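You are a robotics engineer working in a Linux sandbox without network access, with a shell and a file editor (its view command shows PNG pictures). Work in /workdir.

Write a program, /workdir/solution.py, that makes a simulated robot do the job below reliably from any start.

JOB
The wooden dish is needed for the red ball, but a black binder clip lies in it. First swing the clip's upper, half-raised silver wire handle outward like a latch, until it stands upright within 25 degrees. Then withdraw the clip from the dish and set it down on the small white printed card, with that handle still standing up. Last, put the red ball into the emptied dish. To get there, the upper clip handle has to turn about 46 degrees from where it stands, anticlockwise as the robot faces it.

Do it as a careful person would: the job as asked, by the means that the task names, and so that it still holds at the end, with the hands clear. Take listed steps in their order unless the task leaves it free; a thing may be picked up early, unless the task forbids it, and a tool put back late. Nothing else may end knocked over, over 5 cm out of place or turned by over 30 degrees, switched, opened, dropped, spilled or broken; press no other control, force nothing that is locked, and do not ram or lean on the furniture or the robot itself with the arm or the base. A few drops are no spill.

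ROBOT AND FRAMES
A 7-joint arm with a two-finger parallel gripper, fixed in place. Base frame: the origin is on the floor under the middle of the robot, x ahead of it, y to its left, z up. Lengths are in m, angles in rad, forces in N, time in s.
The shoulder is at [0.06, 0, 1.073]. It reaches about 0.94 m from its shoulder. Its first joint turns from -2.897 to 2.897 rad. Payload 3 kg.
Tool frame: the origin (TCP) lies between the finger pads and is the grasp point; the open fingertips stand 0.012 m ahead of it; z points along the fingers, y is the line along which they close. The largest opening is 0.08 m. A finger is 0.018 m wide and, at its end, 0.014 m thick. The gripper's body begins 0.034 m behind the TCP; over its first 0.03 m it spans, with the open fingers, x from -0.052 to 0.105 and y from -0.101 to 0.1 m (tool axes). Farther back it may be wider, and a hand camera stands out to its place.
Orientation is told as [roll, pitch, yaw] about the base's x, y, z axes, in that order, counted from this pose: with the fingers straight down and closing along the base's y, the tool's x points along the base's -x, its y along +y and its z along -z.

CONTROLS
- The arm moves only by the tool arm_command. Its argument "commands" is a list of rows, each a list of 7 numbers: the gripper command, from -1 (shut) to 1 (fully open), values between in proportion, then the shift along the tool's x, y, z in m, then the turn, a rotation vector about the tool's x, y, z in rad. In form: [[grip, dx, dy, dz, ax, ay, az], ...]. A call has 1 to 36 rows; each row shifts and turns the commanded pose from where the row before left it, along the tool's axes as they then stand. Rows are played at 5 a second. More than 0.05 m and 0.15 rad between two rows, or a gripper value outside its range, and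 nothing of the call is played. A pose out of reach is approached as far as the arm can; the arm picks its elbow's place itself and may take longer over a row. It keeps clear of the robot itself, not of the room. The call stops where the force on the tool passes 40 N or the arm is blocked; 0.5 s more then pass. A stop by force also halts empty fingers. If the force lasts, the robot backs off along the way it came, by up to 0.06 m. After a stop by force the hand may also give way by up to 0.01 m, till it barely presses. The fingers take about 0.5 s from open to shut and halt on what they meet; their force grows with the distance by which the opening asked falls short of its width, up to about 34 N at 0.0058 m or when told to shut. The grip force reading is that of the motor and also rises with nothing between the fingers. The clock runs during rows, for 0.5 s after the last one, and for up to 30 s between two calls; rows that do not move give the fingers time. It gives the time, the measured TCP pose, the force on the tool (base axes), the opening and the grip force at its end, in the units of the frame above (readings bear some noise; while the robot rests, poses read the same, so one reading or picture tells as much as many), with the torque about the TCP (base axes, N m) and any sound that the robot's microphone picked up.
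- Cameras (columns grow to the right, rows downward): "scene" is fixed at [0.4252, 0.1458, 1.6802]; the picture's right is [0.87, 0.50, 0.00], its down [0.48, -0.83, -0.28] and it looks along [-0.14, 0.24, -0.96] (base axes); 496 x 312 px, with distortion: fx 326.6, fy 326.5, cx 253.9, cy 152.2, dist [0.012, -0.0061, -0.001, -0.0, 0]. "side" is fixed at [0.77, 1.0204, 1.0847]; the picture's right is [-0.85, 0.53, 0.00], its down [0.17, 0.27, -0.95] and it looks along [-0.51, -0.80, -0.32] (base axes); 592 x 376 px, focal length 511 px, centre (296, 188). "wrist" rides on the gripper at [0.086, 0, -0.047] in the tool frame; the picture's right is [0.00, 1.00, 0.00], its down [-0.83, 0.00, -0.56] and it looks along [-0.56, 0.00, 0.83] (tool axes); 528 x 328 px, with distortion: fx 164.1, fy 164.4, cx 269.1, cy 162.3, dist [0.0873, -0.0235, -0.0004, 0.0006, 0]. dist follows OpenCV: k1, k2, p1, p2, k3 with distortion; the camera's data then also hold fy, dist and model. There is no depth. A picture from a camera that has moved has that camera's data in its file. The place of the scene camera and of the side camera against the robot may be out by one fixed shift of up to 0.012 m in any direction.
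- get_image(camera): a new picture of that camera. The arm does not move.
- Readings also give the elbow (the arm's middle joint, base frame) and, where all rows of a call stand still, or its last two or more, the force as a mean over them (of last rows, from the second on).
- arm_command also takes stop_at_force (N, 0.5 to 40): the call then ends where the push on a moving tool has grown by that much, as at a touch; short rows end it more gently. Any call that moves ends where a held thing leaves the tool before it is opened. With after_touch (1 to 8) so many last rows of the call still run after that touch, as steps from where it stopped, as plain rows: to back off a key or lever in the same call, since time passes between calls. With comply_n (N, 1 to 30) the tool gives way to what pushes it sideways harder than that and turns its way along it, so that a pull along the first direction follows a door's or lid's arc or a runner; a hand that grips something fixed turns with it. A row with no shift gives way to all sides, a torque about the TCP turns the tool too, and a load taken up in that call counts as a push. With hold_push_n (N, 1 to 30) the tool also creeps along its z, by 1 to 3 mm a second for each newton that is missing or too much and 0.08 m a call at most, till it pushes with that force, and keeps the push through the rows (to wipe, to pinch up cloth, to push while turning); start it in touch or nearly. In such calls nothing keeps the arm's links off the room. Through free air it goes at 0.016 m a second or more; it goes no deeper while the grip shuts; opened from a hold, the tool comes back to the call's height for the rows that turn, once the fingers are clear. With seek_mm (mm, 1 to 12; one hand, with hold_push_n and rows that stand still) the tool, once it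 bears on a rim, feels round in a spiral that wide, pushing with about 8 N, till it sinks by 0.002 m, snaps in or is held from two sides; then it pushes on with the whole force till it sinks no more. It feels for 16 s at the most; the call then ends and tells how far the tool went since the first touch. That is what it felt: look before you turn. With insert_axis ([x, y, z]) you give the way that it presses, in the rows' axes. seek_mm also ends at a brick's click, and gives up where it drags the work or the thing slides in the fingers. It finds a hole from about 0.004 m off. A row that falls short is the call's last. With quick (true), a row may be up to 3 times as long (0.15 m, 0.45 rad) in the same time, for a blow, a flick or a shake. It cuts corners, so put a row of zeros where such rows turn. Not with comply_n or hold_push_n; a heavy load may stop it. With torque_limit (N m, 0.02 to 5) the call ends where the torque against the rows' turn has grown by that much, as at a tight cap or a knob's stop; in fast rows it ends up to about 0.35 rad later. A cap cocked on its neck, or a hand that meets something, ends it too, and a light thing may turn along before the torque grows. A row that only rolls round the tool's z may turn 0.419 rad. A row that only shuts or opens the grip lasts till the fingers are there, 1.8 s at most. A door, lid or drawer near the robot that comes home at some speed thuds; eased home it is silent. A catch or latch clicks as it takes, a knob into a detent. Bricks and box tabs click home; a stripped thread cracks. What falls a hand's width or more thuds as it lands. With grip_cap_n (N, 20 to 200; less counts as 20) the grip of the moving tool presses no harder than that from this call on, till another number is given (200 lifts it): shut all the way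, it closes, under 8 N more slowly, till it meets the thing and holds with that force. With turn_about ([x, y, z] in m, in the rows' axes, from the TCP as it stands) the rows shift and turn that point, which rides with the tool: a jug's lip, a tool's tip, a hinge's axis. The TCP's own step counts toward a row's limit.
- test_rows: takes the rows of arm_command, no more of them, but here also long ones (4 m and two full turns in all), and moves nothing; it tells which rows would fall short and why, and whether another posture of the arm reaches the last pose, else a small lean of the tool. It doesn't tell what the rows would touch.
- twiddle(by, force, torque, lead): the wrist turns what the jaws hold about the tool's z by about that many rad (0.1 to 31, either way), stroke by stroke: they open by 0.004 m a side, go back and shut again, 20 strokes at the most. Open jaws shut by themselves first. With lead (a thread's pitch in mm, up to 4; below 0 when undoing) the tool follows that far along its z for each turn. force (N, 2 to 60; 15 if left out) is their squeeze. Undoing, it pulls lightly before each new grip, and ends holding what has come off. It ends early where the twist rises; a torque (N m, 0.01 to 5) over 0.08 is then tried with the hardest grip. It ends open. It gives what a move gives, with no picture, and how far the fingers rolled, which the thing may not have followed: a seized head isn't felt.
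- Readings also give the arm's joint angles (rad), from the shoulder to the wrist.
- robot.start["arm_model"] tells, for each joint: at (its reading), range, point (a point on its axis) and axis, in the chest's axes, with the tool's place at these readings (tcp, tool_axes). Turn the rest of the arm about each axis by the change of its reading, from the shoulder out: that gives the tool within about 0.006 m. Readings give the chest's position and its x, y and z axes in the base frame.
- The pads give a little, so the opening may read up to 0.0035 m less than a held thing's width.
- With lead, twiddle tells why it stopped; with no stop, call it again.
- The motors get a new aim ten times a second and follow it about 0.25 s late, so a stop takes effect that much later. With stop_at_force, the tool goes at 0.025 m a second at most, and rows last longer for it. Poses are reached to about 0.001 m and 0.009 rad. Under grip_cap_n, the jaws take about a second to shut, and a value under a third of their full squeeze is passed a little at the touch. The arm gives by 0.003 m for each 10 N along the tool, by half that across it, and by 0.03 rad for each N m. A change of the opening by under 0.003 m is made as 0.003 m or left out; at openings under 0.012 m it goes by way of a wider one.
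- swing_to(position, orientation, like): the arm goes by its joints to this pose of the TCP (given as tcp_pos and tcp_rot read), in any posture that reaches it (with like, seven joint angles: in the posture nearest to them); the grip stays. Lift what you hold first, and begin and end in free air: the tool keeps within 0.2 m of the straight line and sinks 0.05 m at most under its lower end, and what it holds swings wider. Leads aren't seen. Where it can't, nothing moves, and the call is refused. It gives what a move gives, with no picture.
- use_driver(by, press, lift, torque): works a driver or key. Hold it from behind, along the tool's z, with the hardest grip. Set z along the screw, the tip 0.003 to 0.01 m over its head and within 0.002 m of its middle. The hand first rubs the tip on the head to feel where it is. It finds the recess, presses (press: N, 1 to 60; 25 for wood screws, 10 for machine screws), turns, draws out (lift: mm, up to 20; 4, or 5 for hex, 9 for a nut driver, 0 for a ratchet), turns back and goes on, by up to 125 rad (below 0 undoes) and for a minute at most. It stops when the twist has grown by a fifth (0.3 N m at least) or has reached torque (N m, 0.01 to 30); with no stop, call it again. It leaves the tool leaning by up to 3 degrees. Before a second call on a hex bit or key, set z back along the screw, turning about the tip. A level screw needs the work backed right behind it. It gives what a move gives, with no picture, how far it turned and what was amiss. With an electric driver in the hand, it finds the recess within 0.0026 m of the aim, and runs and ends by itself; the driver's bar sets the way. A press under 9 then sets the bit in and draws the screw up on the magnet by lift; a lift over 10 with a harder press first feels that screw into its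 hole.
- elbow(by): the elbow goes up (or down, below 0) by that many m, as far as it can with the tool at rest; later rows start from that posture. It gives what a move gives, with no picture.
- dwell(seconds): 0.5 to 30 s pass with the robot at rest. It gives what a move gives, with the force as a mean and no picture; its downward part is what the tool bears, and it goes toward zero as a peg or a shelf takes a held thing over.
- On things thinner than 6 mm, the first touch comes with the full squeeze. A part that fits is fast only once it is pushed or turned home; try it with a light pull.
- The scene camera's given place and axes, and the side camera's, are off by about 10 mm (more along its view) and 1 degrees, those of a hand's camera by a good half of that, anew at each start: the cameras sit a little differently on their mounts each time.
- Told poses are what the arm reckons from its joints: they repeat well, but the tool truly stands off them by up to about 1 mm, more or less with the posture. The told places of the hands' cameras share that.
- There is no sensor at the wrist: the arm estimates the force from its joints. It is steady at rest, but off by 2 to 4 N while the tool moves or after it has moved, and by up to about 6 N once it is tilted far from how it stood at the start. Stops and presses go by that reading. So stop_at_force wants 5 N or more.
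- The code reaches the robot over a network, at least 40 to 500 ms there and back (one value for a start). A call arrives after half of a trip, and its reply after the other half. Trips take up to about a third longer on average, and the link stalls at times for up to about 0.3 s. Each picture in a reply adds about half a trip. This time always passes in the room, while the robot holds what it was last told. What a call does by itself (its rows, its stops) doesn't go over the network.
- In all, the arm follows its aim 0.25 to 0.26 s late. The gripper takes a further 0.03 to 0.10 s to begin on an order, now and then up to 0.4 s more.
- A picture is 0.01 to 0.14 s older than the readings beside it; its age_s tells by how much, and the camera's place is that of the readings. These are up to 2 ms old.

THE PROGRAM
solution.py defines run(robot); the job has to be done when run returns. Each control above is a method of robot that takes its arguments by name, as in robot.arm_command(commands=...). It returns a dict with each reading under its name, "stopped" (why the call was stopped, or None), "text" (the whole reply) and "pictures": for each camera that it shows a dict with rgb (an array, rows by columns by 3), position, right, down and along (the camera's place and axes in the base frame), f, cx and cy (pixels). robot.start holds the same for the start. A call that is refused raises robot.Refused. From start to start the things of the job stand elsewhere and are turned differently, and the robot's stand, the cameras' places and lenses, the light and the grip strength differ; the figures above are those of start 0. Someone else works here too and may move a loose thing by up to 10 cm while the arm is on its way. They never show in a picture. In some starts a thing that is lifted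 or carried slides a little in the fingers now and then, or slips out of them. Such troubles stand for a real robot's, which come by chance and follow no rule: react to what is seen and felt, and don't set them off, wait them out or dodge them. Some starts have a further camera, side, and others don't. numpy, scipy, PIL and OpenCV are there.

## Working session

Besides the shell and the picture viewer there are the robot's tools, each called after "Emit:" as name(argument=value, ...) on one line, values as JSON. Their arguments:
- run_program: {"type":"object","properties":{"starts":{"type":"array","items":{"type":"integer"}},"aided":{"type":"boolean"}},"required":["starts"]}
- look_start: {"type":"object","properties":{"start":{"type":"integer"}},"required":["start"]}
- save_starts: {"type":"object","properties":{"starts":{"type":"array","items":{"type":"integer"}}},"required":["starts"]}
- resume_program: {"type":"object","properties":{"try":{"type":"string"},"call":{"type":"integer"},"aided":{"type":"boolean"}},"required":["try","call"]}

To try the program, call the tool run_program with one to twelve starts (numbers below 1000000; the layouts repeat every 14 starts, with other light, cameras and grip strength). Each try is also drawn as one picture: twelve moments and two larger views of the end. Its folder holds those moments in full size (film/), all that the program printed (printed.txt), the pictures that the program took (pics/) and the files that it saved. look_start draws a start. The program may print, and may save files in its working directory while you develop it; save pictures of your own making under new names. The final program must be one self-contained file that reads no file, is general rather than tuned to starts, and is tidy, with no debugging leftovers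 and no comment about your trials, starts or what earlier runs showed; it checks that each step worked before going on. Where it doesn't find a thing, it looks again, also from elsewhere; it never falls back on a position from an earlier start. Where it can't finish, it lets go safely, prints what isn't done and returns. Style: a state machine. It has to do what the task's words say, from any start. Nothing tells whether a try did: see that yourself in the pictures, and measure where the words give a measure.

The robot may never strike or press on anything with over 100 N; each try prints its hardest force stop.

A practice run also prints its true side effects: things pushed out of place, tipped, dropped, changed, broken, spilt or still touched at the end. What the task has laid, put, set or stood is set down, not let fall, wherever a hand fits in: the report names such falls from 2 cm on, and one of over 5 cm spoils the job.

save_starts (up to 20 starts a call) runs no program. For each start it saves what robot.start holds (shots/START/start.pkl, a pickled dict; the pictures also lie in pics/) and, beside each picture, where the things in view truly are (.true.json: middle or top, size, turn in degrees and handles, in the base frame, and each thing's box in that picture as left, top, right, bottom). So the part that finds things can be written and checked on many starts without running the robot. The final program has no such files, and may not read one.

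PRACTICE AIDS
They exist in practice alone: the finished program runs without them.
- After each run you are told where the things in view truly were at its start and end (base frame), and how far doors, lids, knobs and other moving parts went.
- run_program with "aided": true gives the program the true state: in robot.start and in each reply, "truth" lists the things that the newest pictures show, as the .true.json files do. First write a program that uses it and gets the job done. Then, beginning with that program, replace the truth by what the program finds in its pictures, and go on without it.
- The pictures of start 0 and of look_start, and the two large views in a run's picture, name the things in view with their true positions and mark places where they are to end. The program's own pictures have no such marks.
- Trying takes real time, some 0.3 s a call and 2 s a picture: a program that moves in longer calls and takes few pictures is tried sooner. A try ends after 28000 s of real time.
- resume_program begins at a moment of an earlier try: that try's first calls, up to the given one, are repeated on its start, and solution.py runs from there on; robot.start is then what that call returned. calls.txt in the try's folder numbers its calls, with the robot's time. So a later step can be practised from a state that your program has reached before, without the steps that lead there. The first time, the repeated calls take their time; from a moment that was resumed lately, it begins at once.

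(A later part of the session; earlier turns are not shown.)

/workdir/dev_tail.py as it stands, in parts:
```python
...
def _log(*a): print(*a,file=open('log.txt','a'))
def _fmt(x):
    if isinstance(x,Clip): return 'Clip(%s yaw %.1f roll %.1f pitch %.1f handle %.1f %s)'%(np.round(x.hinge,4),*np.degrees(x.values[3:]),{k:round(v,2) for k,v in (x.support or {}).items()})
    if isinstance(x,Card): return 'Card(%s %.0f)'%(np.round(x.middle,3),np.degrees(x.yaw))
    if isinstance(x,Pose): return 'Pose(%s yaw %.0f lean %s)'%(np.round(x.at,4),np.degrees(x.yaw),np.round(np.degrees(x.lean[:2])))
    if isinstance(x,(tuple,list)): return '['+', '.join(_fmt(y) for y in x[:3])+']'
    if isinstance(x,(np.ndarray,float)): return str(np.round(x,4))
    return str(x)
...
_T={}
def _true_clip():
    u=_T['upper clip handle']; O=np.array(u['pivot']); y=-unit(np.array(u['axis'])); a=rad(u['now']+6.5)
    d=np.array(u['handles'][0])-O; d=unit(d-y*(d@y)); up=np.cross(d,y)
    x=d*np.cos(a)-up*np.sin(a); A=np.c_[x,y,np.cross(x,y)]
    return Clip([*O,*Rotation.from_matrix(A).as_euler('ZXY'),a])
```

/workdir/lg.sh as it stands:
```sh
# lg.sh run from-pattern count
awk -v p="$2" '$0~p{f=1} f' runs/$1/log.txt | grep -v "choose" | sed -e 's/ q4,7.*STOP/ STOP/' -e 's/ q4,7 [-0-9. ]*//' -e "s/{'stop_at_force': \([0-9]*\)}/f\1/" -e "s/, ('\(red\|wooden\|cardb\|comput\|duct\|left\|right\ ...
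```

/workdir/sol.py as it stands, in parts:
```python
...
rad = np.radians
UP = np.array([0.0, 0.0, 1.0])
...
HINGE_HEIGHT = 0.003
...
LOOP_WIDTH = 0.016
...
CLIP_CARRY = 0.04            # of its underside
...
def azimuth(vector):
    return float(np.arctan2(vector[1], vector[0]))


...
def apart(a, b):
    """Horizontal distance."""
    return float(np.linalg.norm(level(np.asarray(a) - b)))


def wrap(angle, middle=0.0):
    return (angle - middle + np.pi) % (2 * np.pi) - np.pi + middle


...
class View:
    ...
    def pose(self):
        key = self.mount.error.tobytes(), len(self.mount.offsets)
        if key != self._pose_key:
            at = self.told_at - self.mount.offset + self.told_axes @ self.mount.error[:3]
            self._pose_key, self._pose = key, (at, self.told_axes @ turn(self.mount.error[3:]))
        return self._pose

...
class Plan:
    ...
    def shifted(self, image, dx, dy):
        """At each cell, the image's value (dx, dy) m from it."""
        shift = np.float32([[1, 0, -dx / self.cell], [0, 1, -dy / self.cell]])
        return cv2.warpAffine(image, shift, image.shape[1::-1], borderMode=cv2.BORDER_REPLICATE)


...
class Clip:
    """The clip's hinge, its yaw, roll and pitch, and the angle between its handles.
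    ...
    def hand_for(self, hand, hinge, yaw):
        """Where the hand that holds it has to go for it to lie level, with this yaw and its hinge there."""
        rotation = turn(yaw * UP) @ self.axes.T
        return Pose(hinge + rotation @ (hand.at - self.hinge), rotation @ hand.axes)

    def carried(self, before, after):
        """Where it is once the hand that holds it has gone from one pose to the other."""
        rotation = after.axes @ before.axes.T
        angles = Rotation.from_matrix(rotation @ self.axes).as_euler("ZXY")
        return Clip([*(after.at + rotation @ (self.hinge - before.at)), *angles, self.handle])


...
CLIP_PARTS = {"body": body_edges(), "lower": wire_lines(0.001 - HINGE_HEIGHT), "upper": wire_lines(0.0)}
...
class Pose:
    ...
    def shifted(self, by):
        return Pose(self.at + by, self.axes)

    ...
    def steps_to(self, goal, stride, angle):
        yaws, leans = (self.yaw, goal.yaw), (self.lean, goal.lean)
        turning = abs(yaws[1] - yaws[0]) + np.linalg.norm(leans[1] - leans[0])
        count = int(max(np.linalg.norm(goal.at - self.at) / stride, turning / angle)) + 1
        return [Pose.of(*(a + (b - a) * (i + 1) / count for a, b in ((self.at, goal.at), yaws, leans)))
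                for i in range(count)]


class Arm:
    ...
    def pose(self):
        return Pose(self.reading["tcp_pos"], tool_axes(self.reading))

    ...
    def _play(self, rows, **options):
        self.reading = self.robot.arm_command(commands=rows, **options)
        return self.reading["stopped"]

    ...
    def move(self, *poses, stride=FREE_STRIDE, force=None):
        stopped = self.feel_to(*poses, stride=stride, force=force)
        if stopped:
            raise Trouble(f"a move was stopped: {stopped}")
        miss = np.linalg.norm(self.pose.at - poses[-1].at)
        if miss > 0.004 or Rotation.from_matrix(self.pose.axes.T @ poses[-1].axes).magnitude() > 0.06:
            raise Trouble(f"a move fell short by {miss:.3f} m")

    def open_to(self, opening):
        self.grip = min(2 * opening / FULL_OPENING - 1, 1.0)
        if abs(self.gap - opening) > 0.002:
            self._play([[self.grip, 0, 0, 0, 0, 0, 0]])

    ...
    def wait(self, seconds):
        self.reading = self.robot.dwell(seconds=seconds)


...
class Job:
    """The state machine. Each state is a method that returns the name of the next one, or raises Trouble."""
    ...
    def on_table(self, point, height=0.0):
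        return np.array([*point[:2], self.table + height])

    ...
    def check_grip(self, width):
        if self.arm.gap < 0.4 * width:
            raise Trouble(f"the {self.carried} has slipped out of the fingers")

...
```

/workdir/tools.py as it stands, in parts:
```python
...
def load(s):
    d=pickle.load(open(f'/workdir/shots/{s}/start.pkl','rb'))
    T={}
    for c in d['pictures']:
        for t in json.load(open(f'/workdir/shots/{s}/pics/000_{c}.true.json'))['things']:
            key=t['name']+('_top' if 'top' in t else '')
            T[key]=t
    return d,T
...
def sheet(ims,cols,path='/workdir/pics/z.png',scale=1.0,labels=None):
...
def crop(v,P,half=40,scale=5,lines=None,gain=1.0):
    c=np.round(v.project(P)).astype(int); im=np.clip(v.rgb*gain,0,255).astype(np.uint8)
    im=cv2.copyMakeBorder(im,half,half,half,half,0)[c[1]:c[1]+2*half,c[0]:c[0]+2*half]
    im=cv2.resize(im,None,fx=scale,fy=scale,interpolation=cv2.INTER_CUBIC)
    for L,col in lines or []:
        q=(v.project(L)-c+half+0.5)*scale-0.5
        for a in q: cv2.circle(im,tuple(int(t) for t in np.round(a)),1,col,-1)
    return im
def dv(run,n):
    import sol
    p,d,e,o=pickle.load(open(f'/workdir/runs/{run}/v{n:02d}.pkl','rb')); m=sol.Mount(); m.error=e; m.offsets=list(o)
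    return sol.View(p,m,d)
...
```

```bash
cd /workdir && cat > drop_tail.py <<'EOF'

# ---- development: let the clip go near the rim, to see how it lands and whether the program recovers
_DROPS=4
_n=[0]
Job.MOST_VISITS=40; Job.MOST_TROUBLES=12
_cct=Job.carry_clip_to
def _drop(self,pose,force=None):
    if force is None and _n[0]<_DROPS and self.carried=='clip' and not getattr(self,'_busy',False) and apart(pose.at,self.arm.pose.at)>0.01:
        rng=np.random.default_rng(int(abs(self.robot.start['pictures']['wrist']['rgb'].astype(int).sum()))+_n[0])
        _n[0]+=1; self._busy=True
        # from the middle of the dish toward the card, as on the first carry
        home=self.clip.hand_for(self.arm.pose,self.on_table(self.rim,HINGE_HEIGHT+CLIP_CARRY)+0.0*UP,rad(-45))
        way=home.steps_to(pose,0.002,0.02)
        r=rng.uniform(0.03,0.075)
        k=next((i for i,p in enumerate(way) if apart(p.at,self.rim)>r),len(way)-1)
        _cct(self,way[k])
        self.arm.open_to(0.022); self.arm.wait(0.6)
        _cct.__globals__['Arm'].move(self.arm,way[min(k+20,len(way)-1)].shifted(0.01*UP))
        self.clip=self.clip.carried(way[k],way[min(k+20,len(way)-1)])
        self.arm.grip=-1.0; self.arm._play([[-1,0,0,0,0,0,0]])
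        self._busy=False
        o=self.robot.get_image(camera='scene')
        for cam in ['scene','wrist']+(['side'] if 'side' in self.first_views else []):
            for t in self.robot.get_image(camera=cam).get('truth',[]): _T[t['name']+('_top' if 'top' in t else '')]=t
        c=_true_clip()
        msg='DROP %d r=%.3f out=%.0f relyaw=%.0f -> %s r=%.3f tilt=%.0f'%(_n[0],r,np.degrees(azimuth(way[k].at-self.rim)),np.degrees(wrap(way[k].yaw-azimuth(way[k].at-self.rim))),_fmt(c),apart(c.middle,self.rim),np.degrees(c.tilt))
        _log(msg); print(msg)
        self.check_grip(LOOP_WIDTH)
    return _cct(self,pose,force)
Job.carry_clip_to=_drop
EOF
cat sol.py dev_tail.py drop_tail.py > solution.py
```

```text
(no output)
```

Emit:
run_program(starts=[0,2,3,4,5,6], aided=true)

```text
start 0: the program ran to its end; ended at 519 s after 329 calls; force stops 0; side effects: binder clip tipped; picture: runs/012_start0/film.png
truly, at the start (base frame, m): upper clip handle middle [0.462, 0.627, 0.771], turned to 44.3 degrees (shut 0.0, open 145.0); binder clip middle [0.445, 0.644, 0.76], turned -135.0 degrees; white card middle [0.24, 0.412, 0.75], turned -149.0 degrees; red ball middle [0.652, 0.205, 0.773], turned -135.0 degrees; wooden dish top [0.46, 0.629, 0.754], turned -135.0 degrees
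truly, at the end (base frame, m): upper clip handle middle [0.466, 0.651, 0.766], turned to 89.1 degrees (shut 0.0, open 145.0); binder clip middle [0.452, 0.64, 0.77], turned 46.0 degrees; white card middle [0.24, 0.412, 0.75], turned -149.0 degrees; red ball middle [0.652, 0.205, 0.773], turned -135.0 degrees; wooden dish top [0.46, 0.629, 0.754], turned -135.0 degrees; lower clip handle middle [0.479, 0.625, 0.768], turned to -0.0 degrees (shut 0.0, open 176.0); binder clip jaw middle [0.453, 0.641, 0.77], turned to -0.0 degrees (shut 0.0, open 28.0); wooden dish middle [0.46, 0.629, 0.765], turned -135.0 degrees; lamp shade middle [0.722, 0.686, 1.127], turned to -0.0 degrees (shut 0.0, open -35.0); cardboard chute middle [0.424, 0.345, 0.792], turned -135.0 degrees; white power cable middle [0.735, 0.509, 0.753]; cardboard sheet middle [0.57, 0.311, 0.751], turned -137.0 degrees; duct tape roll middle [0.522, 0.264, 0.777], turned -135.0 degrees; three-pin coupler middle [0.76, 0.386, 0.751], turned -95.0 degrees; three-pin plug middle [0.759, 0.375, 0.751], turned -5.0 degrees; white power plug middle [0.777, 0.375, 0.763], turned -170.0 degrees
truly, parts that move: upper clip handle turns from 0 (shut) to 145 (open) degrees: 44.3 at the start, 44.3 to 89.1 on the way, 89.1 at the end; binder clip jaw turns from 0 (shut) to 28 (open) degrees: -0 at the start, -0 to -0 on the way, -0 at the end; lower clip handle turns from 0 (shut) to 176 (open) degrees: 0 at the start, 0 to 0.1 on the way, -0 at the end; left mouse button slides from 0 (shut) to 1 (open) mm: -0 at the start, -0 to -0 on the way, -0 at the end; right mouse button slides from 0 (shut) to 1 (open) mm: -0 at the start, -0 to -0 on the way, -0 at the end; lamp shade turns from 0 (shut) to -35 (open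) degrees: -0 at the start, -0 to -0 on the way, -0 at the end; mouse wheel turns from 0 (shut) to 360 (open) degrees: 0 at the start, 0 to 0 on the way, 0 at the end
DROP 1 r=0.067 out=-136 relyaw=91 -> Clip([0.412 0.574 0.753] yaw -23.5 roll 0.0 pitch -2.1 handle 94.8 {}) r=0.080 tilt=2
carry_clip: the clip has slipped out of the fingers
DROP 2 r=0.034 out=-141 relyaw=115 -> Clip([0.462 0.633 0.769] yaw 135.0 roll -76.9 pitch 153.8 handle 95.6 {}) r=0.016 tilt=102
carry_clip: the clip has slipped out of the fingers
examine_clip: the views do not show how the clip lies
examine_clip: the views do not show how the clip lies
examine_clip: the views do not show how the clip lies
examine_clip: the views do not show how the clip lies
examine_clip: the views do not show how the clip lies
examine_clip: the views do not show how the clip lies
examine_clip: the views do not show how the clip lies
examine_clip: the views do not show how the clip lies
examine_clip: the views do not show how the clip lies
examine_clip: the views do not show how the clip lies
examine_clip: the views do not show how the clip lies
examine_clip: the views do not show how the clip lies
Not done: setting the clip on the card; putting the ball into the dish

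start 2: the program ran to its end; ended at 735 s after 458 calls; force stops 0; side effects: binder clip tipped; picture: runs/012_start2/film.png
truly, at the start (base frame, m): upper clip handle middle [0.427, 0.591, 0.771], turned to 44.3 degrees (shut 0.0, open 145.0); binder clip middle [0.41, 0.608, 0.76], turned -135.0 degrees; white card middle [0.177, 0.29, 0.75], turned -100.0 degrees; red ball middle [0.616, 0.17, 0.773], turned -135.0 degrees; wooden dish top [0.424, 0.594, 0.754], turned -135.0 degrees
truly, at the end (base frame, m): upper clip handle middle [0.416, 0.603, 0.766], turned to 87.7 degrees (shut 0.0, open 145.0); binder clip middle [0.403, 0.591, 0.77], turned 56.0 degrees; white card middle [0.177, 0.29, 0.75], turned -100.0 degrees; red ball middle [0.616, 0.17, 0.773], turned -135.0 degrees; wooden dish top [0.424, 0.594, 0.754], turned -135.0 degrees; computer mouse middle [0.308, 0.152, 0.766], turned -143.0 degrees; cardboard chute middle [0.388, 0.31, 0.792], turned -135.0 degrees; left mouse button middle [0.333, 0.141, 0.774], slid to -0.0 (shut 0.0, open 0.001); duct tape roll middle [0.487, 0.229, 0.777], turned -135.0 degrees; cardboard sheet middle [0.534, 0.276, 0.751], turned -137.0 degrees; binder clip jaw middle [0.404, 0.591, 0.77], turned to -0.0 degrees (shut 0.0, open 28.0)
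truly, parts that move: upper clip handle turns from 0 (shut) to 145 (open) degrees: 44.3 at the start, 44.2 to 90.3 on the way, 87.7 at the end; binder clip jaw turns from 0 (shut) to 28 (open) degrees: -0 at the start, -0 to -0 on the way, -0 at the end; lower clip handle turns from 0 (shut) to 176 (open) degrees: 0 at the start, 0 to 1 on the way, -0 at the end; left mouse button slides from 0 (shut) to 1 (open) mm: -0 at the start, -0 to -0 on the way, -0 at the end; right mouse button slides from 0 (shut) to 1 (open) mm: -0 at the start, -0 to -0 on the way, -0 at the end; mouse wheel turns from 0 (shut) to 360 (open) degrees: 0 at the start, 0 to 0 on the way, 0 at the end
DROP 1 r=0.038 out=-133 relyaw=92 -> Clip([0.356 0.528 0.753] yaw -77.3 roll 0.0 pitch -1.2 handle 96.6 {}) r=0.088 tilt=1
carry_clip: the clip has slipped out of the fingers
DROP 2 r=0.062 out=-131 relyaw=-88 -> Clip([0.4   0.537 0.77 ] yaw 96.3 roll 0.0 pitch -48.5 handle 94.2 {}) r=0.073 tilt=48
carry_clip: the clip has slipped out of the fingers
DROP 3 r=0.036 out=-134 relyaw=109 -> Clip([0.415 0.585 0.769] yaw 145.6 roll -76.6 pitch 153.5 handle 94.2 {}) r=0.024 tilt=102
carry_clip: the clip has slipped out of the fingers
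pick_clip: the clip is out of reach
pick_clip: the clip is out of reach
pick_clip: the clip is out of reach
pick_clip: the clip is out of reach
examine_clip: the views do not show how the clip lies
pick_clip: the clip is out of reach
pick_clip: the clip is out of reach
pick_clip: the clip is out of reach
pick_clip: the clip is out of reach
pick_clip: the clip is out of reach
pick_clip: the clip is out of reach
pick_clip: the clip is out of reach
pick_clip: the clip is out of reach
Not done: setting the clip on the card; putting the ball into the dish

start 3: the program ran to its end; ended at 795 s after 518 calls; force stops 0; side effects: binder clip tipped; picture: runs/012_start3/film.png
truly, at the start (base frame, m): upper clip handle middle [0.497, 0.662, 0.771], turned to 44.3 degrees (shut 0.0, open 145.0); binder clip middle [0.481, 0.679, 0.76], turned -135.0 degrees; white card middle [0.342, 0.515, 0.75], turned 168.0 degrees; red ball middle [0.687, 0.24, 0.773], turned -135.0 degrees; wooden dish top [0.495, 0.665, 0.754], turned -135.0 degrees; monitor power button middle [0.64, 0.053, 0.834], slid to -0.0 (shut 0.0, open 0.002); left mouse button middle [0.404, 0.212, 0.774], slid to -0.0 (shut 0.0, open 0.001); mouse wheel middle [0.394, 0.202, 0.773], turned to 0.0 degrees (shut 0.0, open 360.0); right mouse button middle [0.383, 0.196, 0.774], slid to -0.0 (shut 0.0, open 0.001); mouse receiver plug middle [0.583, 0.089, 0.767], turned -67.0 degrees; beige computer lid middle [0.631, 0.098, 0.781], turned -157.0 degrees; monitor screen middle [0.766, 0.145, 0.95], turned to -0.0 degrees (shut 0.0, open 16.0); computer mouse middle [0.379, 0.223, 0.766], turned -143.0 degrees; green mini computer middle [0.631, 0.098, 0.763], turned -157.0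 degrees; duct tape roll middle [0.557, 0.3, 0.777], turned -135.0 degrees; computer power plug middle [0.683, 0.107, 0.766], turned -67.0 degrees
truly, at the end (base frame, m): upper clip handle middle [0.419, 0.633, 0.77], turned to 95.4 degrees (shut 0.0, open 145.0); binder clip middle [0.433, 0.637, 0.762], turned -76.0 degrees; white card middle [0.342, 0.515, 0.75], turned 168.0 degrees; red ball middle [0.687, 0.24, 0.773], turned -135.0 degrees; wooden dish top [0.495, 0.665, 0.754], turned -135.0 degrees; cardboard chute middle [0.459, 0.381, 0.792], turned -135.0 degrees; lower clip handle middle [0.439, 0.638, 0.793], turned to 1.0 degrees (shut 0.0, open 176.0); binder clip jaw middle [0.432, 0.636, 0.762], turned to -0.0 degrees (shut 0.0, open 28.0); computer mouse middle [0.379, 0.223, 0.766], turned -143.0 degrees; left mouse button middle [0.404, 0.212, 0.774], slid to -0.0 (shut 0.0, open 0.001); right mouse button middle [0.383, 0.196, 0.774], slid to -0.0 (shut 0.0, open 0.001); duct tape roll middle [0.557, 0.3, 0.777], turned -135.0 degrees; wooden dish middle [0.495, 0.665, 0.765], turned -135.0 degrees; cardboard sheet middle [0.605, 0.346, 0.751], turned -137.0 degrees
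truly, parts that move: upper clip handle turns from 0 (shut) to 145 (open) degrees: 44.3 at the start, 44.2 to 95.4 on the way, 95.4 at the end; monitor power button slides from 0 (shut) to 2 (open) mm: -0 at the start, -0 to -0 on the way, -0 at the end; left mouse button slides from 0 (shut) to 1 (open) mm: -0 at the start, -0 to -0 on the way, -0 at the end; mouse wheel turns from 0 (shut) to 360 (open) degrees: 0 at the start, 0 to 0 on the way, 0 at the end; right mouse button slides from 0 (shut) to 1 (open) mm: -0 at the start, -0 to -0 on the way, -0 at the end; monitor screen turns from 0 (shut) to 16 (open) degrees: -0 at the start, -0 to -0 on the way, -0 at the end; lower clip handle turns from 0 (shut) to 176 (open) degrees: 0 at the start, 0 to 1.8 on the way, 1 at the end; binder clip jaw turns from 0 (shut) to 28 (open) degrees: -0 at the start, -0 to -0 on the way, -0 at the end
inspect_clip: the clip does not lie flat where it should be
DROP 1 r=0.040 out=-138 relyaw=116 -> Clip([0.429 0.641 0.774] yaw 13.3 roll 0.0 pitch -90.4 handle 97.3 {}) r=0.072 tilt=90
carry_clip: the clip has slipped out of the fingers
DROP 2 r=0.044 out=-141 relyaw=128 -> Clip([0.501 0.642 0.768] yaw -18.6 roll 0.0 pitch -29.8 handle 99.8 {}) r=0.020 tilt=30
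carry_clip: the clip has slipped out of the fingers
DROP 3 r=0.040 out=-138 relyaw=118 -> Clip([0.487 0.657 0.757] yaw -29.9 roll 0.0 pitch -1.3 handle 99.7 {}) r=0.021 tilt=1
carry_clip: the clip has slipped out of the fingers
DROP 4 r=0.047 out=-141 relyaw=124 -> Clip([0.436 0.637 0.774] yaw 13.9 roll 0.0 pitch -90.3 handle 101.9 {}) r=0.067 tilt=90
carry_clip: the clip has slipped out of the fingers
pick_clip: the clip is out of reach
pick_clip: the clip is out of reach
pick_clip: the clip is out of reach
pick_clip: the clip is out of reach
pick_clip: the clip is out of reach
pick_clip: the clip is out of reach
pick_clip: the clip is out of reach
pick_clip: the clip is out of reach
pick_clip: the clip is out of reach
pick_clip: the clip is out of reach
pick_clip: the clip is out of reach
pick_clip: the clip is out of reach
Not done: setting the clip on the card; putting the ball into the dish

start 4: the program ran to its end; ended at 484 s after 280 calls; force stops 0; side effects: none; picture: runs/012_start4/film.png
truly, at the start (base frame, m): upper clip handle middle [0.427, 0.591, 0.771], turned to 44.3 degrees (shut 0.0, open 145.0); binder clip middle [0.41, 0.608, 0.76], turned -135.0 degrees; white card middle [0.262, 0.519, 0.75], turned -28.0 degrees; red ball middle [0.616, 0.17, 0.773], turned -135.0 degrees; wooden dish top [0.424, 0.594, 0.754], turned -135.0 degrees; cardboard chute middle [0.388, 0.31, 0.792], turned -135.0 degrees
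truly, at the end (base frame, m): upper clip handle middle [0.361, 0.565, 0.772], turned to 90.4 degrees (shut 0.0, open 145.0); binder clip middle [0.356, 0.572, 0.757], turned -146.0 degrees; white card middle [0.262, 0.519, 0.75], turned -28.0 degrees; red ball middle [0.616, 0.17, 0.773], turned -135.0 degrees; wooden dish top [0.424, 0.594, 0.754], turned -135.0 degrees; binder clip jaw middle [0.356, 0.572, 0.757], turned to -0.0 degrees (shut 0.0, open 28.0); lower clip handle middle [0.373, 0.547, 0.751], turned to 1.9 degrees (shut 0.0, open 176.0); wooden dish middle [0.424, 0.594, 0.765], turned -135.0 degrees; cardboard chute middle [0.388, 0.31, 0.792], turned -135.0 degrees; lamp shade middle [0.687, 0.651, 1.127], turned to -0.0 degrees (shut 0.0, open -35.0); duct tape roll middle [0.487, 0.229, 0.777], turned -135.0 degrees; cardboard sheet middle [0.534, 0.276, 0.751], turned -137.0 degrees
truly, parts that move: upper clip handle turns from 0 (shut) to 145 (open) degrees: 44.3 at the start, 44.3 to 90.4 on the way, 90.4 at the end; binder clip jaw turns from 0 (shut) to 28 (open) degrees: -0 at the start, -0 to -0 on the way, -0 at the end; lower clip handle turns from 0 (shut) to 176 (open) degrees: 0 at the start, 0 to 1.9 on the way, 1.9 at the end; left mouse button slides from 0 (shut) to 1 (open) mm: -0 at the start, -0 to -0 on the way, -0 at the end; right mouse button slides from 0 (shut) to 1 (open) mm: -0 at the start, -0 to -0 on the way, -0 at the end; lamp shade turns from 0 (shut) to -35 (open) degrees: -0 at the start, -0 to -0 on the way, -0 at the end; mouse wheel turns from 0 (shut) to 360 (open) degrees: 0 at the start, 0 to 0 on the way, 0 at the end
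DROP 1 r=0.040 out=-158 relyaw=137 -> Clip([0.363 0.562 0.753] yaw -56.0 roll 0.0 pitch -2.6 handle 96.9 {}) r=0.073 tilt=3
carry_clip: the clip has slipped out of the fingers
examine_clip: the views do not show how the clip lies
examine_clip: the views do not show how the clip lies
examine_clip: the views do not show how the clip lies
examine_clip: the views do not show how the clip lies
examine_clip: the views do not show how the clip lies
examine_clip: the views do not show how the clip lies
examine_clip: the views do not show how the clip lies
examine_clip: the views do not show how the clip lies
examine_clip: the views do not show how the clip lies
examine_clip: the views do not show how the clip lies
examine_clip: the views do not show how the clip lies
examine_clip: the views do not show how the clip lies
Not done: setting the clip on the card; putting the ball into the dish

start 5: the program ran to its end; ended at 651 s after 348 calls; force stops 0; side effects: binder clip tipped; picture: runs/012_start5/film.png
truly, at the start (base frame, m): upper clip handle middle [0.391, 0.698, 0.771], turned to 44.3 degrees (shut 0.0, open 145.0); binder clip middle [0.374, 0.714, 0.76], turned -135.0 degrees; white card middle [0.211, 0.617, 0.75], turned -3.0 degrees; red ball middle [0.581, 0.276, 0.773], turned -135.0 degrees; wooden dish top [0.389, 0.7, 0.754], turned -135.0 degrees; cardboard chute middle [0.353, 0.416, 0.792], turned -135.0 degrees; computer mouse middle [0.272, 0.258, 0.766], turned -143.0 degrees; right mouse button middle [0.277, 0.231, 0.774], slid to -0.0 (shut 0.0, open 0.001); left mouse button middle [0.297, 0.247, 0.774], slid to -0.0 (shut 0.0, open 0.001); duct tape roll middle [0.451, 0.335, 0.777], turned -135.0 degrees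; cardboard sheet middle [0.499, 0.382, 0.751], turned -137.0 degrees
truly, at the end (base frame, m): upper clip handle middle [0.306, 0.714, 0.772], turned to 89.3 degrees (shut 0.0, open 145.0); binder clip middle [0.299, 0.701, 0.762], turned 151.0 degrees; white card middle [0.211, 0.617, 0.75], turned -3.0 degrees; red ball middle [0.581, 0.276, 0.773], turned -135.0 degrees; wooden dish top [0.389, 0.7, 0.754], turned -135.0 degrees; lower clip handle middle [0.296, 0.696, 0.793], turned to 0.0 degrees (shut 0.0, open 176.0); cardboard chute middle [0.353, 0.416, 0.792], turned -135.0 degrees; binder clip jaw middle [0.299, 0.701, 0.762], turned to -0.0 degrees (shut 0.0, open 28.0); wooden dish middle [0.389, 0.7, 0.765], turned -135.0 degrees; computer mouse middle [0.272, 0.258, 0.766], turned -143.0 degrees; left mouse button middle [0.297, 0.247, 0.774], slid to -0.0 (shut 0.0, open 0.001); duct tape roll middle [0.451, 0.335, 0.777], turned -135.0 degrees; right mouse button middle [0.277, 0.231, 0.774], slid to -0.0 (shut 0.0, open 0.001)
truly, parts that move: upper clip handle turns from 0 (shut) to 145 (open) degrees: 44.3 at the start, 44.1 to 89.3 on the way, 89.3 at the end; right mouse button slides from 0 (shut) to 1 (open) mm: -0 at the start, -0 to -0 on the way, -0 at the end; left mouse button slides from 0 (shut) to 1 (open) mm: -0 at the start, -0 to -0 on the way, -0 at the end; lower clip handle turns from 0 (shut) to 176 (open) degrees: 0 at the start, 0 to 0.1 on the way, 0 at the end; binder clip jaw turns from 0 (shut) to 28 (open) degrees: -0 at the start, -0 to -0 on the way, -0 at the end; lamp shade turns from 0 (shut) to -35 (open) degrees: -0 at the start, -0 to -0 on the way, -0 at the end; mouse wheel turns from 0 (shut) to 360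 (open) degrees: 0 at the start, 0 to 0 on the way, 0 at the end
DROP 1 r=0.058 out=-157 relyaw=153 -> Clip([0.297 0.697 0.774] yaw -118.6 roll 0.0 pitch -90.3 handle 95.8 {}) r=0.091 tilt=90
carry_clip: the clip has slipped out of the fingers
pick_clip: the clip is out of reach
pick_clip: the clip is out of reach
pick_clip: the clip is out of reach
pick_clip: the clip is out of reach
pick_clip: the clip is out of reach
pick_clip: the clip is out of reach
pick_clip: the clip is out of reach
pick_clip: the clip is out of reach
pick_clip: the clip is out of reach
pick_clip: the clip is out of reach
pick_clip: the clip is out of reach
pick_clip: the clip is out of reach
Not done: setting the clip on the card; putting the ball into the dish

start 6: the program ran to its end; ended at 651 s after 345 calls; force stops 0; side effects: binder clip tipped; picture: runs/012_start6/film.png
truly, at the start (base frame, m): upper clip handle middle [0.391, 0.698, 0.771], turned to 44.3 degrees (shut 0.0, open 145.0); white card middle [0.266, 0.664, 0.75], turned -81.0 degrees; red ball middle [0.581, 0.276, 0.773], turned -135.0 degrees; wooden dish top [0.389, 0.7, 0.754], turned -135.0 degrees; computer mouse middle [0.272, 0.258, 0.766], turned -143.0 degrees; right mouse button middle [0.277, 0.231, 0.774], slid to -0.0 (shut 0.0, open 0.001); left mouse button middle [0.297, 0.247, 0.774], slid to -0.0 (shut 0.0, open 0.001); cardboard chute middle [0.353, 0.416, 0.792], turned -135.0 degrees
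truly, at the end (base frame, m): upper clip handle middle [0.313, 0.731, 0.772], turned to 91.5 degrees (shut 0.0, open 145.0); binder clip middle [0.325, 0.723, 0.762], turned -122.0 degrees; white card middle [0.266, 0.664, 0.75], turned -81.0 degrees; red ball middle [0.581, 0.276, 0.773], turned -135.0 degrees; wooden dish top [0.389, 0.7, 0.754], turned -135.0 degrees; lower clip handle middle [0.33, 0.72, 0.793], turned to 1.4 degrees (shut 0.0, open 176.0); binder clip jaw middle [0.325, 0.723, 0.762], turned to -0.0 degrees (shut 0.0, open 28.0); wooden dish middle [0.389, 0.7, 0.765], turned -135.0 degrees; cardboard chute middle [0.353, 0.416, 0.792], turned -135.0 degrees; duct tape roll middle [0.451, 0.335, 0.777], turned -135.0 degrees; cardboard sheet middle [0.499, 0.382, 0.751], turned -137.0 degrees; computer mouse middle [0.272, 0.258, 0.766], turned -143.0 degrees; lamp shade middle [0.651, 0.757, 1.127], turned to -0.0 degrees (shut 0.0, open -35.0); left mouse button middle [0.297, 0.247, 0.774], slid to -0.0 (shut 0.0, open 0.001); right mouse button middle [0.277, 0.231, 0.774], slid to -0.0 (shut 0.0, open 0.001)
truly, parts that move: upper clip handle turns from 0 (shut) to 145 (open) degrees: 44.3 at the start, 44.1 to 91.5 on the way, 91.5 at the end; right mouse button slides from 0 (shut) to 1 (open) mm: -0 at the start, -0 to -0 on the way, -0 at the end; left mouse button slides from 0 (shut) to 1 (open) mm: -0 at the start, -0 to -0 on the way, -0 at the end; binder clip jaw turns from 0 (shut) to 28 (open) degrees: -0 at the start, -0 to -0 on the way, -0 at the end; lamp shade turns from 0 (shut) to -35 (open) degrees: -0 at the start, -0 to -0 on the way, -0 at the end; lower clip handle turns from 0 (shut) to 176 (open) degrees: 0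 at the start, 0 to 1.4 on the way, 1.4 at the end; mouse wheel turns from 0 (shut) to 360 (open) degrees: 0 at the start, 0 to 0 on the way, 0 at the end
DROP 1 r=0.046 out=-165 relyaw=141 -> Clip([0.328 0.721 0.774] yaw -31.9 roll 0.0 pitch -89.7 handle 98.0 {}) r=0.067 tilt=90
carry_clip: the clip has slipped out of the fingers
pick_clip: the clip is out of reach
pick_clip: the clip is out of reach
pick_clip: the clip is out of reach
pick_clip: the clip is out of reach
pick_clip: the clip is out of reach
pick_clip: the clip is out of reach
pick_clip: the clip is out of reach
pick_clip: the clip is out of reach
pick_clip: the clip is out of reach
pick_clip: the clip is out of reach
pick_clip: the clip is out of reach
pick_clip: the clip is out of reach
Not done: setting the clip on the card; putting the ball into the dish
```

```bash
cd /workdir
sh lg.sh 012_start0 "DROP 2" 30 250; echo; sh lg.sh 012_start4 "DROP 1" 30 250
```

```text
DROP 2 r=0.034 out=-141 relyaw=115 -> Clip([0.462 0.633 0.769] yaw 135.0 roll -76.9 pitch 153.8 handle 95.6 {}) r=0.016 tilt=102
  move 1 {} Pose([0.405  0.5804 0.8419] yaw -5 lean [ 4. -3.]) gap 0.034 F [0.9, 0.8, 0.2]
  move 2 {} Pose([0.4046 0.5805 0.8508] yaw -5 lean [ 4. -3.]) gap 0.034 F [-1.2, 1.4, 0.7]
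STATE seek_clip t 146.1 table 0.7509
  move 5 {} Pose([0.3995 0.5778 0.8724] yaw -10 lean [ 2. 15.]) gap 0.034 F [1.2, 1.8, 0.1]
  picture 25 [('upper cl', [0.462, 0.633, 0.769], 89.1, None), ('binder c', [0.452, 0.64, 0.77], 46.0, 102), ('white ca', [0.24, 0.412, 0.75], -149.0, 0), ('binder c', [0.443, 0.65, 0.77], -0.0, None)]
  move 26 {} Pose([0.3912 0.5816 0.8705] yaw 130 lean [-12.  -9.]) gap 0.034 F [-0.3, 1.3, 0.3]
  picture 26 [('upper cl', [0.462, 0.633, 0.769], 89.1, None), ('binder c', [0.452, 0.64, 0.77], 46.0, 102), ('white ca', [0.24, 0.412, 0.75], -149.0, 0), ('binder c', [0.443, 0.65, 0.77], -0.0, None)]
     find_clip Clip([0.465  0.6417 0.7555] yaw -23.2 roll 0.0 pitch 0.0 handle 94.4 {'body': 0.41, 'lower': 0.26, 'upper': 0.14})
STATE examine_clip t 153.6 table 0.7509
  move 15 {} Pose([0.4546 0.65   0.8512] yaw 209 lean [ 0. -0.]) gap 0.034 F [0.5, 1.1, -1.1]
  picture 27 [('upper cl', [0.462, 0.633, 0.769], 89.1, None), ('binder c', [0.452, 0.64, 0.77], 46.0, 102), ('white ca', [0.24, 0.412, 0.75], -149.0, 0), ('binder c', [0.443, 0.65, 0.77], -0.0, None)]
  move 12 {} Pose([0.4534 0.6443 0.8507] yaw 134 lean [0. 0.]) gap 0.034 F [0.9, 0.6, 1.0]
  picture 28 [('upper cl', [0.462, 0.633, 0.769], 89.1, None), ('binder c', [0.452, 0.64, 0.77], 46.0, 102), ('white ca', [0.24, 0.412, 0.75], -149.0, 0), ('binder c', [0.443, 0.65, 0.77], -0.0, None)]
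  move 12 {} Pose([0.4485 0.645  0.8513] yaw 59 lean [-0. -0.]) gap 0.034 F [-0.7, 1.4, 0.8]
  picture 29 [('upper cl', [0.462, 0.633, 0.769], 89.1, None), ('binder c', [0.452, 0.64, 0.77], 46.0, 102), ('white ca', [0.24, 0.412, 0.75], -149.0, 0), ('binder c', [0.443, 0.65, 0.77], -0.0, None)]
  move 12 {} Pose([0.4458 0.6485 0.851 ] yaw -16 lean [ 0. -0.]) gap 0.034 F [-0.5, 1.8, 0.9]
  picture 30 [('upper cl', [0.462, 0.633, 0.769], 89.1, None), ('binder c', [0.452, 0.64, 0.77], 46.0, 102), ('white ca', [0.24, 0.412, 0.75], -149.0, 0), ('binder c', [0.443, 0.65, 0.77], -0.0, None)]
     find_clip Clip([0.4447 0.6497 0.7588] yaw -9.1 roll 0.0 pitch 0.0 handle 86.9 {'body': 0.24, 'lower': 0.07, 'upper': 0.09})
     find_tumbled_clip Clip([0.4494 0.6352 0.7747] yaw 125.5 roll -50.0 pitch 140.5 handle 23.6 {'body': 0.25, 'lower': 0.21, 'upper': 0.12})
  move 1 {} Pose([0.4459 0.6484 0.851 ] yaw -16 lean [ 0. -0.]) gap 0.042 F [-0.6, 1.7, 0.9]
STATE seek_clip t 178.1 table 0.7509
  move 4 {} Pose([0.4559 0.6468 0.8717] yaw -11 lean [ 3. 15.]) gap 0.042 F [1.8, 0.8, 1.0]
  picture 31 [('upper cl', [0.462, 0.633, 0.769], 89.1, None), ('binder c', [0.452, 0.64, 0.77], 46.0, 102), ('white ca', [0.24, 0.412, 0.75], -149.0, 0), ('binder c', [0.443, 0.65, 0.77], -0.0, None)]
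  move 26 {} Pose([0.4469 0.6529 0.8717] yaw 129 lean [-12.  -9.]) gap 0.042 F [-2.0, 2.0, -0.1]
  picture 32 [('upper cl', [0.462, 0.633, 0.769], 89.1, None), ('binder c', [0.452, 0.64, 0.77], 46.0, 102), ('white ca', [0.24, 0.412, 0.75], -149.0, 0), ('binder c', [0.443, 0.65, 0.77], -0.0, None)]
     fit_rim [0.4594 0.6298 0.7779]
     find_clip Clip([0.4895 0.6386 0.759 ] yaw 173.9 roll 0.0 pitch 0.0 handle 15.5 {'body': 0.41, 'lower': 0.12, 'upper': 0.09})
STATE examine_clip t 185.4 table 0.7509
  move 15 {} Pose([0.5101 0.6382 0.8502] yaw 205 lean [ 0. -0.]) gap 0.042 F [-0.9, 2.4, -0.2]

DROP 1 r=0.040 out=-158 relyaw=137 -> Clip([0.363 0.562 0.753] yaw -56.0 roll 0.0 pitch -2.6 handle 96.9 {}) r=0.073 tilt=3
  move 1 {} Pose([0.3515 0.563  0.8342] yaw 2 lean [-0. -0.]) gap 0.034 F [2.7, 0.1, 0.4]
  move 3 {} Pose([0.3516 0.5632 0.8495] yaw 2 lean [-0. -0.]) gap 0.034 F [0.6, 0.5, 0.2]
STATE seek_clip t 81.1 table 0.7495
  move 5 {} Pose([0.3441 0.5623 0.8704] yaw -6 lean [ 2. 15.]) gap 0.034 F [0.9, 0.0, -0.2]
  picture 13 [('upper cl', [0.363, 0.562, 0.753], 90.4, None), ('binder c', [0.356, 0.572, 0.757], -146.0, 1), ('white ca', [0.262, 0.519, 0.75], -28.0, 0), ('binder c', [0.349, 0.582, 0.763], -0.0, None)]
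  move 26 {} Pose([0.3354 0.5672 0.8695] yaw 134 lean [-11. -11.]) gap 0.034 F [0.7, 0.6, 0.1]
  picture 14 [('upper cl', [0.363, 0.562, 0.753], 90.4, None), ('binder c', [0.356, 0.572, 0.757], -146.0, 1), ('white ca', [0.262, 0.519, 0.75], -28.0, 0), ('binder c', [0.349, 0.582, 0.763], -0.0, None)]
     find_clip Clip([0.3619 0.5628 0.7524] yaw -55.5 roll 0.0 pitch 0.0 handle 96.4 {'body': 0.45, 'lower': 0.15, 'upper': 0.62})
STATE examine_clip t 89.2 table 0.7495
  move 15 {} Pose([0.3565 0.5777 0.8499] yaw 213 lean [0. 0.]) gap 0.034 F [1.2, 0.4, 1.6]
  picture 15 [('upper cl', [0.363, 0.562, 0.753], 90.4, None), ('binder c', [0.356, 0.572, 0.757], -146.0, 1), ('white ca', [0.262, 0.519, 0.75], -28.0, 0), ('binder c', [0.349, 0.582, 0.763], -0.0, None)]
  move 12 {} Pose([0.3564 0.5733 0.8495] yaw 138 lean [-0. -0.]) gap 0.034 F [1.1, 0.2, 0.8]
  picture 16 [('upper cl', [0.363, 0.562, 0.753], 90.4, None), ('binder c', [0.356, 0.572, 0.757], -146.0, 1), ('white ca', [0.262, 0.519, 0.75], -28.0, 0), ('binder c', [0.349, 0.582, 0.763], -0.0, None)]
  move 12 {} Pose([0.3515 0.5721 0.8501] yaw 63 lean [-0. -0.]) gap 0.034 F [0.5, 0.0, 0.6]
  picture 17 [('upper cl', [0.363, 0.562, 0.753], 90.4, None), ('binder c', [0.356, 0.572, 0.757], -146.0, 1), ('white ca', [0.262, 0.519, 0.75], -28.0, 0), ('binder c', [0.349, 0.582, 0.763], -0.0, None)]
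  move 12 {} Pose([0.3479 0.5762 0.8483] yaw -12 lean [0. 0.]) gap 0.034 F [1.2, 0.8, 1.1]
  picture 18 [('upper cl', [0.363, 0.562, 0.753], 90.4, None), ('binder c', [0.356, 0.572, 0.757], -146.0, 1), ('white ca', [0.262, 0.519, 0.75], -28.0, 0), ('binder c', [0.349, 0.582, 0.763], -0.0, None)]
     find_clip Clip([0.3623 0.5625 0.752 ] yaw -55.3 roll 0.0 pitch 0.0 handle 97.2 {'body': 0.49, 'lower': 0.2, 'upper': 0.45})
     find_tumbled_clip Clip([0.3626 0.5627 0.7522] yaw -55.6 roll 0.6 pitch 0.5 handle 97.7 {'body': 0.49, 'lower': 0.2, 'upper': 0.46})
  move 1 {} Pose([0.348  0.5763 0.8485] yaw -12 lean [0. 0.]) gap 0.0421 F [0.7, 0.5, 0.5]
  move 2 {} Pose([0.3481 0.5765 0.8498] yaw -12 lean [0. 0.]) gap 0.0421 F [0.0, 0.1, 0.1]
STATE seek_clip t 116.6 table 0.7495
  move 4 {} Pose([0.3582 0.5749 0.8701] yaw -7 lean [ 2. 15.]) gap 0.0421 F [-0.5, 0.7, 0.7]
  picture 19 [('upper cl', [0.363, 0.562, 0.753], 90.4, None), ('binder c', [0.356, 0.572, 0.757], -146.0, 1), ('white ca', [0.262, 0.519, 0.75], -28.0, 0), ('binder c', [0.349, 0.582, 0.763], -0.0, None)]
  move 26 {} Pose([0.35   0.5793 0.8697] yaw 133 lean [-11. -10.]) gap 0.0421 F [0.7, 0.8, 0.5]
  picture 20 [('upper cl', [0.363, 0.562, 0.753], 90.4, None), ('binder c', [0.356, 0.572, 0.757], -146.0, 1), ('white ca', [0.262, 0.519, 0.75], -28.0, 0), ('binder c', [0.349, 0.582, 0.763], -0.0, None)]
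     find_clip Clip([0.3619 0.563  0.7532] yaw -55.6 roll 0.0 pitch 0.0 handle 97.2 {'body': 0.46, 'lower': 0.16, 'upper': 0.5})
STATE examine_clip t 124.6 table 0.7495
  move 15 {} Pose([0.3561 0.5785 0.8496] yaw 213 lean [-0. -0.]) gap 0.0421 F [0.8, -0.4, 1.0]
```

```bash
cd /workdir && cat > t_show.py <<'EOF'
import sys,pickle,sol,numpy as np
from tools import *
def lines(c):
    out=[]
    for part,col in (('body',(0,255,0)),('lower',(255,0,255)),('upper',(0,255,255))):
        ang=c.values[3:6]-c.values[6]*np.array([0,0,part=='upper'])
        A=sol.Rotation.from_euler('ZXY',ang).as_matrix()
        out.append((sol.CLIP_PARTS[part][0]@A.T+c.hinge,col))
    return out
def true(run,n): return sol.Clip(pickle.load(open(f'/workdir/runs/{run}/t{n:02d}.pkl','rb')))
if __name__=='__main__':
    ims=[]
    for a in sys.argv[1:]:
        run,ns=a.split(':')
        for n in map(int,ns.split(',')):
            v=dv(run,n); c=true(run,n)
            ims.append(crop(v,c.middle+[0,0,0.005],50,4,lines(c) if len(ims)%2 else None,1.2))
    sheet(ims,4)
EOF
grep -n "picture" runs/012_start5/log.txt | head -20 | cut -c1-150; python3 t_show.py 012_start0:27,28,29,30 012_start4:15,16,17,18 012_start5:15,16,17,18
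```

```text
3:  picture 1 [('upper cl', [0.383, 0.706, 0.757], 44.3, None), ('binder c', [0.374, 0.714, 0.76], -135.0, 0), ('white ca', [0.211, 0.617, 0.75], -3.0
8:  picture 2 [('upper cl', [0.383, 0.706, 0.757], 44.3, None), ('binder c', [0.374, 0.714, 0.76], -135.0, 0), ('white ca', [0.211, 0.617, 0.75], -3.0
11:  picture 3 [('upper cl', [0.383, 0.706, 0.757], 44.3, None), ('binder c', [0.374, 0.714, 0.76], -135.0, 0), ('white ca', [0.211, 0.617, 0.75], -3.
14:  picture 4 [('upper cl', [0.383, 0.706, 0.757], 44.3, None), ('binder c', [0.374, 0.714, 0.76], -135.0, 0), ('white ca', [0.211, 0.617, 0.75], -3.
17:  picture 5 [('upper cl', [0.383, 0.706, 0.757], 44.3, None), ('binder c', [0.374, 0.714, 0.76], -135.0, 0), ('white ca', [0.211, 0.617, 0.75], -3.
24:  picture 6 [('upper cl', [0.383, 0.706, 0.757], 44.3, None), ('binder c', [0.374, 0.714, 0.76], -135.0, 0), ('white ca', [0.211, 0.617, 0.75], -3.
33:  picture 7 [('upper cl', [0.382, 0.705, 0.757], 88.0, None), ('binder c', [0.374, 0.714, 0.76], -134.0, 0), ('white ca', [0.211, 0.617, 0.75], -3.
36:  picture 8 [('upper cl', [0.382, 0.705, 0.757], 88.0, None), ('binder c', [0.374, 0.714, 0.76], -134.0, 0), ('white ca', [0.211, 0.617, 0.75], -3.
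42:  picture 9 [('upper cl', [0.382, 0.705, 0.757], 88.0, None), ('binder c', [0.374, 0.714, 0.76], -134.0, 0), ('white ca', [0.211, 0.617, 0.75], -3.
46:  picture 10 [('upper cl', [0.382, 0.705, 0.757], 88.0, None), ('binder c', [0.374, 0.714, 0.76], -134.0, 0), ('white ca', [0.211, 0.617, 0.75], -3
51:  picture 11 [('upper cl', [0.382, 0.705, 0.757], 88.0, None), ('binder c', [0.374, 0.714, 0.76], -134.0, 0), ('white ca', [0.211, 0.617, 0.75], -3
55:  picture 12 [('upper cl', [0.383, 0.705, 0.793], 88.0, None), ('binder c', [0.374, 0.714, 0.797], -134.0, 0), ('white ca', [0.211, 0.617, 0.75], -
69:  picture 13 [('upper cl', [0.297, 0.697, 0.774], 89.3, None), ('binder c', [0.299, 0.701, 0.762], 151.0, 90), ('white ca', [0.211, 0.617, 0.75], -
72:  picture 14 [('upper cl', [0.297, 0.697, 0.774], 89.3, None), ('binder c', [0.299, 0.701, 0.762], 151.0, 90), ('white ca', [0.211, 0.617, 0.75], -
77:  picture 15 [('upper cl', [0.297, 0.697, 0.774], 89.3, None), ('binder c', [0.299, 0.701, 0.762], 151.0, 90), ('white ca', [0.211, 0.617, 0.75], -
80:  picture 16 [('upper cl', [0.297, 0.697, 0.774], 89.3, None), ('binder c', [0.299, 0.701, 0.762], 151.0, 90), ('white ca', [0.211, 0.617, 0.75], -
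83:  picture 17 [('upper cl', [0.297, 0.697, 0.774], 89.3, None), ('binder c', [0.299, 0.701, 0.762], 151.0, 90), ('white ca', [0.211, 0.617, 0.75], -
86:  picture 18 [('upper cl', [0.297, 0.697, 0.774], 89.3, None), ('binder c', [0.299, 0.701, 0.762], 151.0, 90), ('white ca', [0.211, 0.617, 0.75], -
92:  picture 19 [('upper cl', [0.297, 0.697, 0.774], 89.3, None), ('binder c', [0.299, 0.701, 0.762], 151.0, 90), ('white ca', [0.211, 0.617, 0.75], -
96:  picture 20 [('upper cl', [0.297, 0.697, 0.774], 89.3, None), ('binder c', [0.299, 0.701, 0.762], 151.0, 90), ('white ca', [0.211, 0.617, 0.75], -
```

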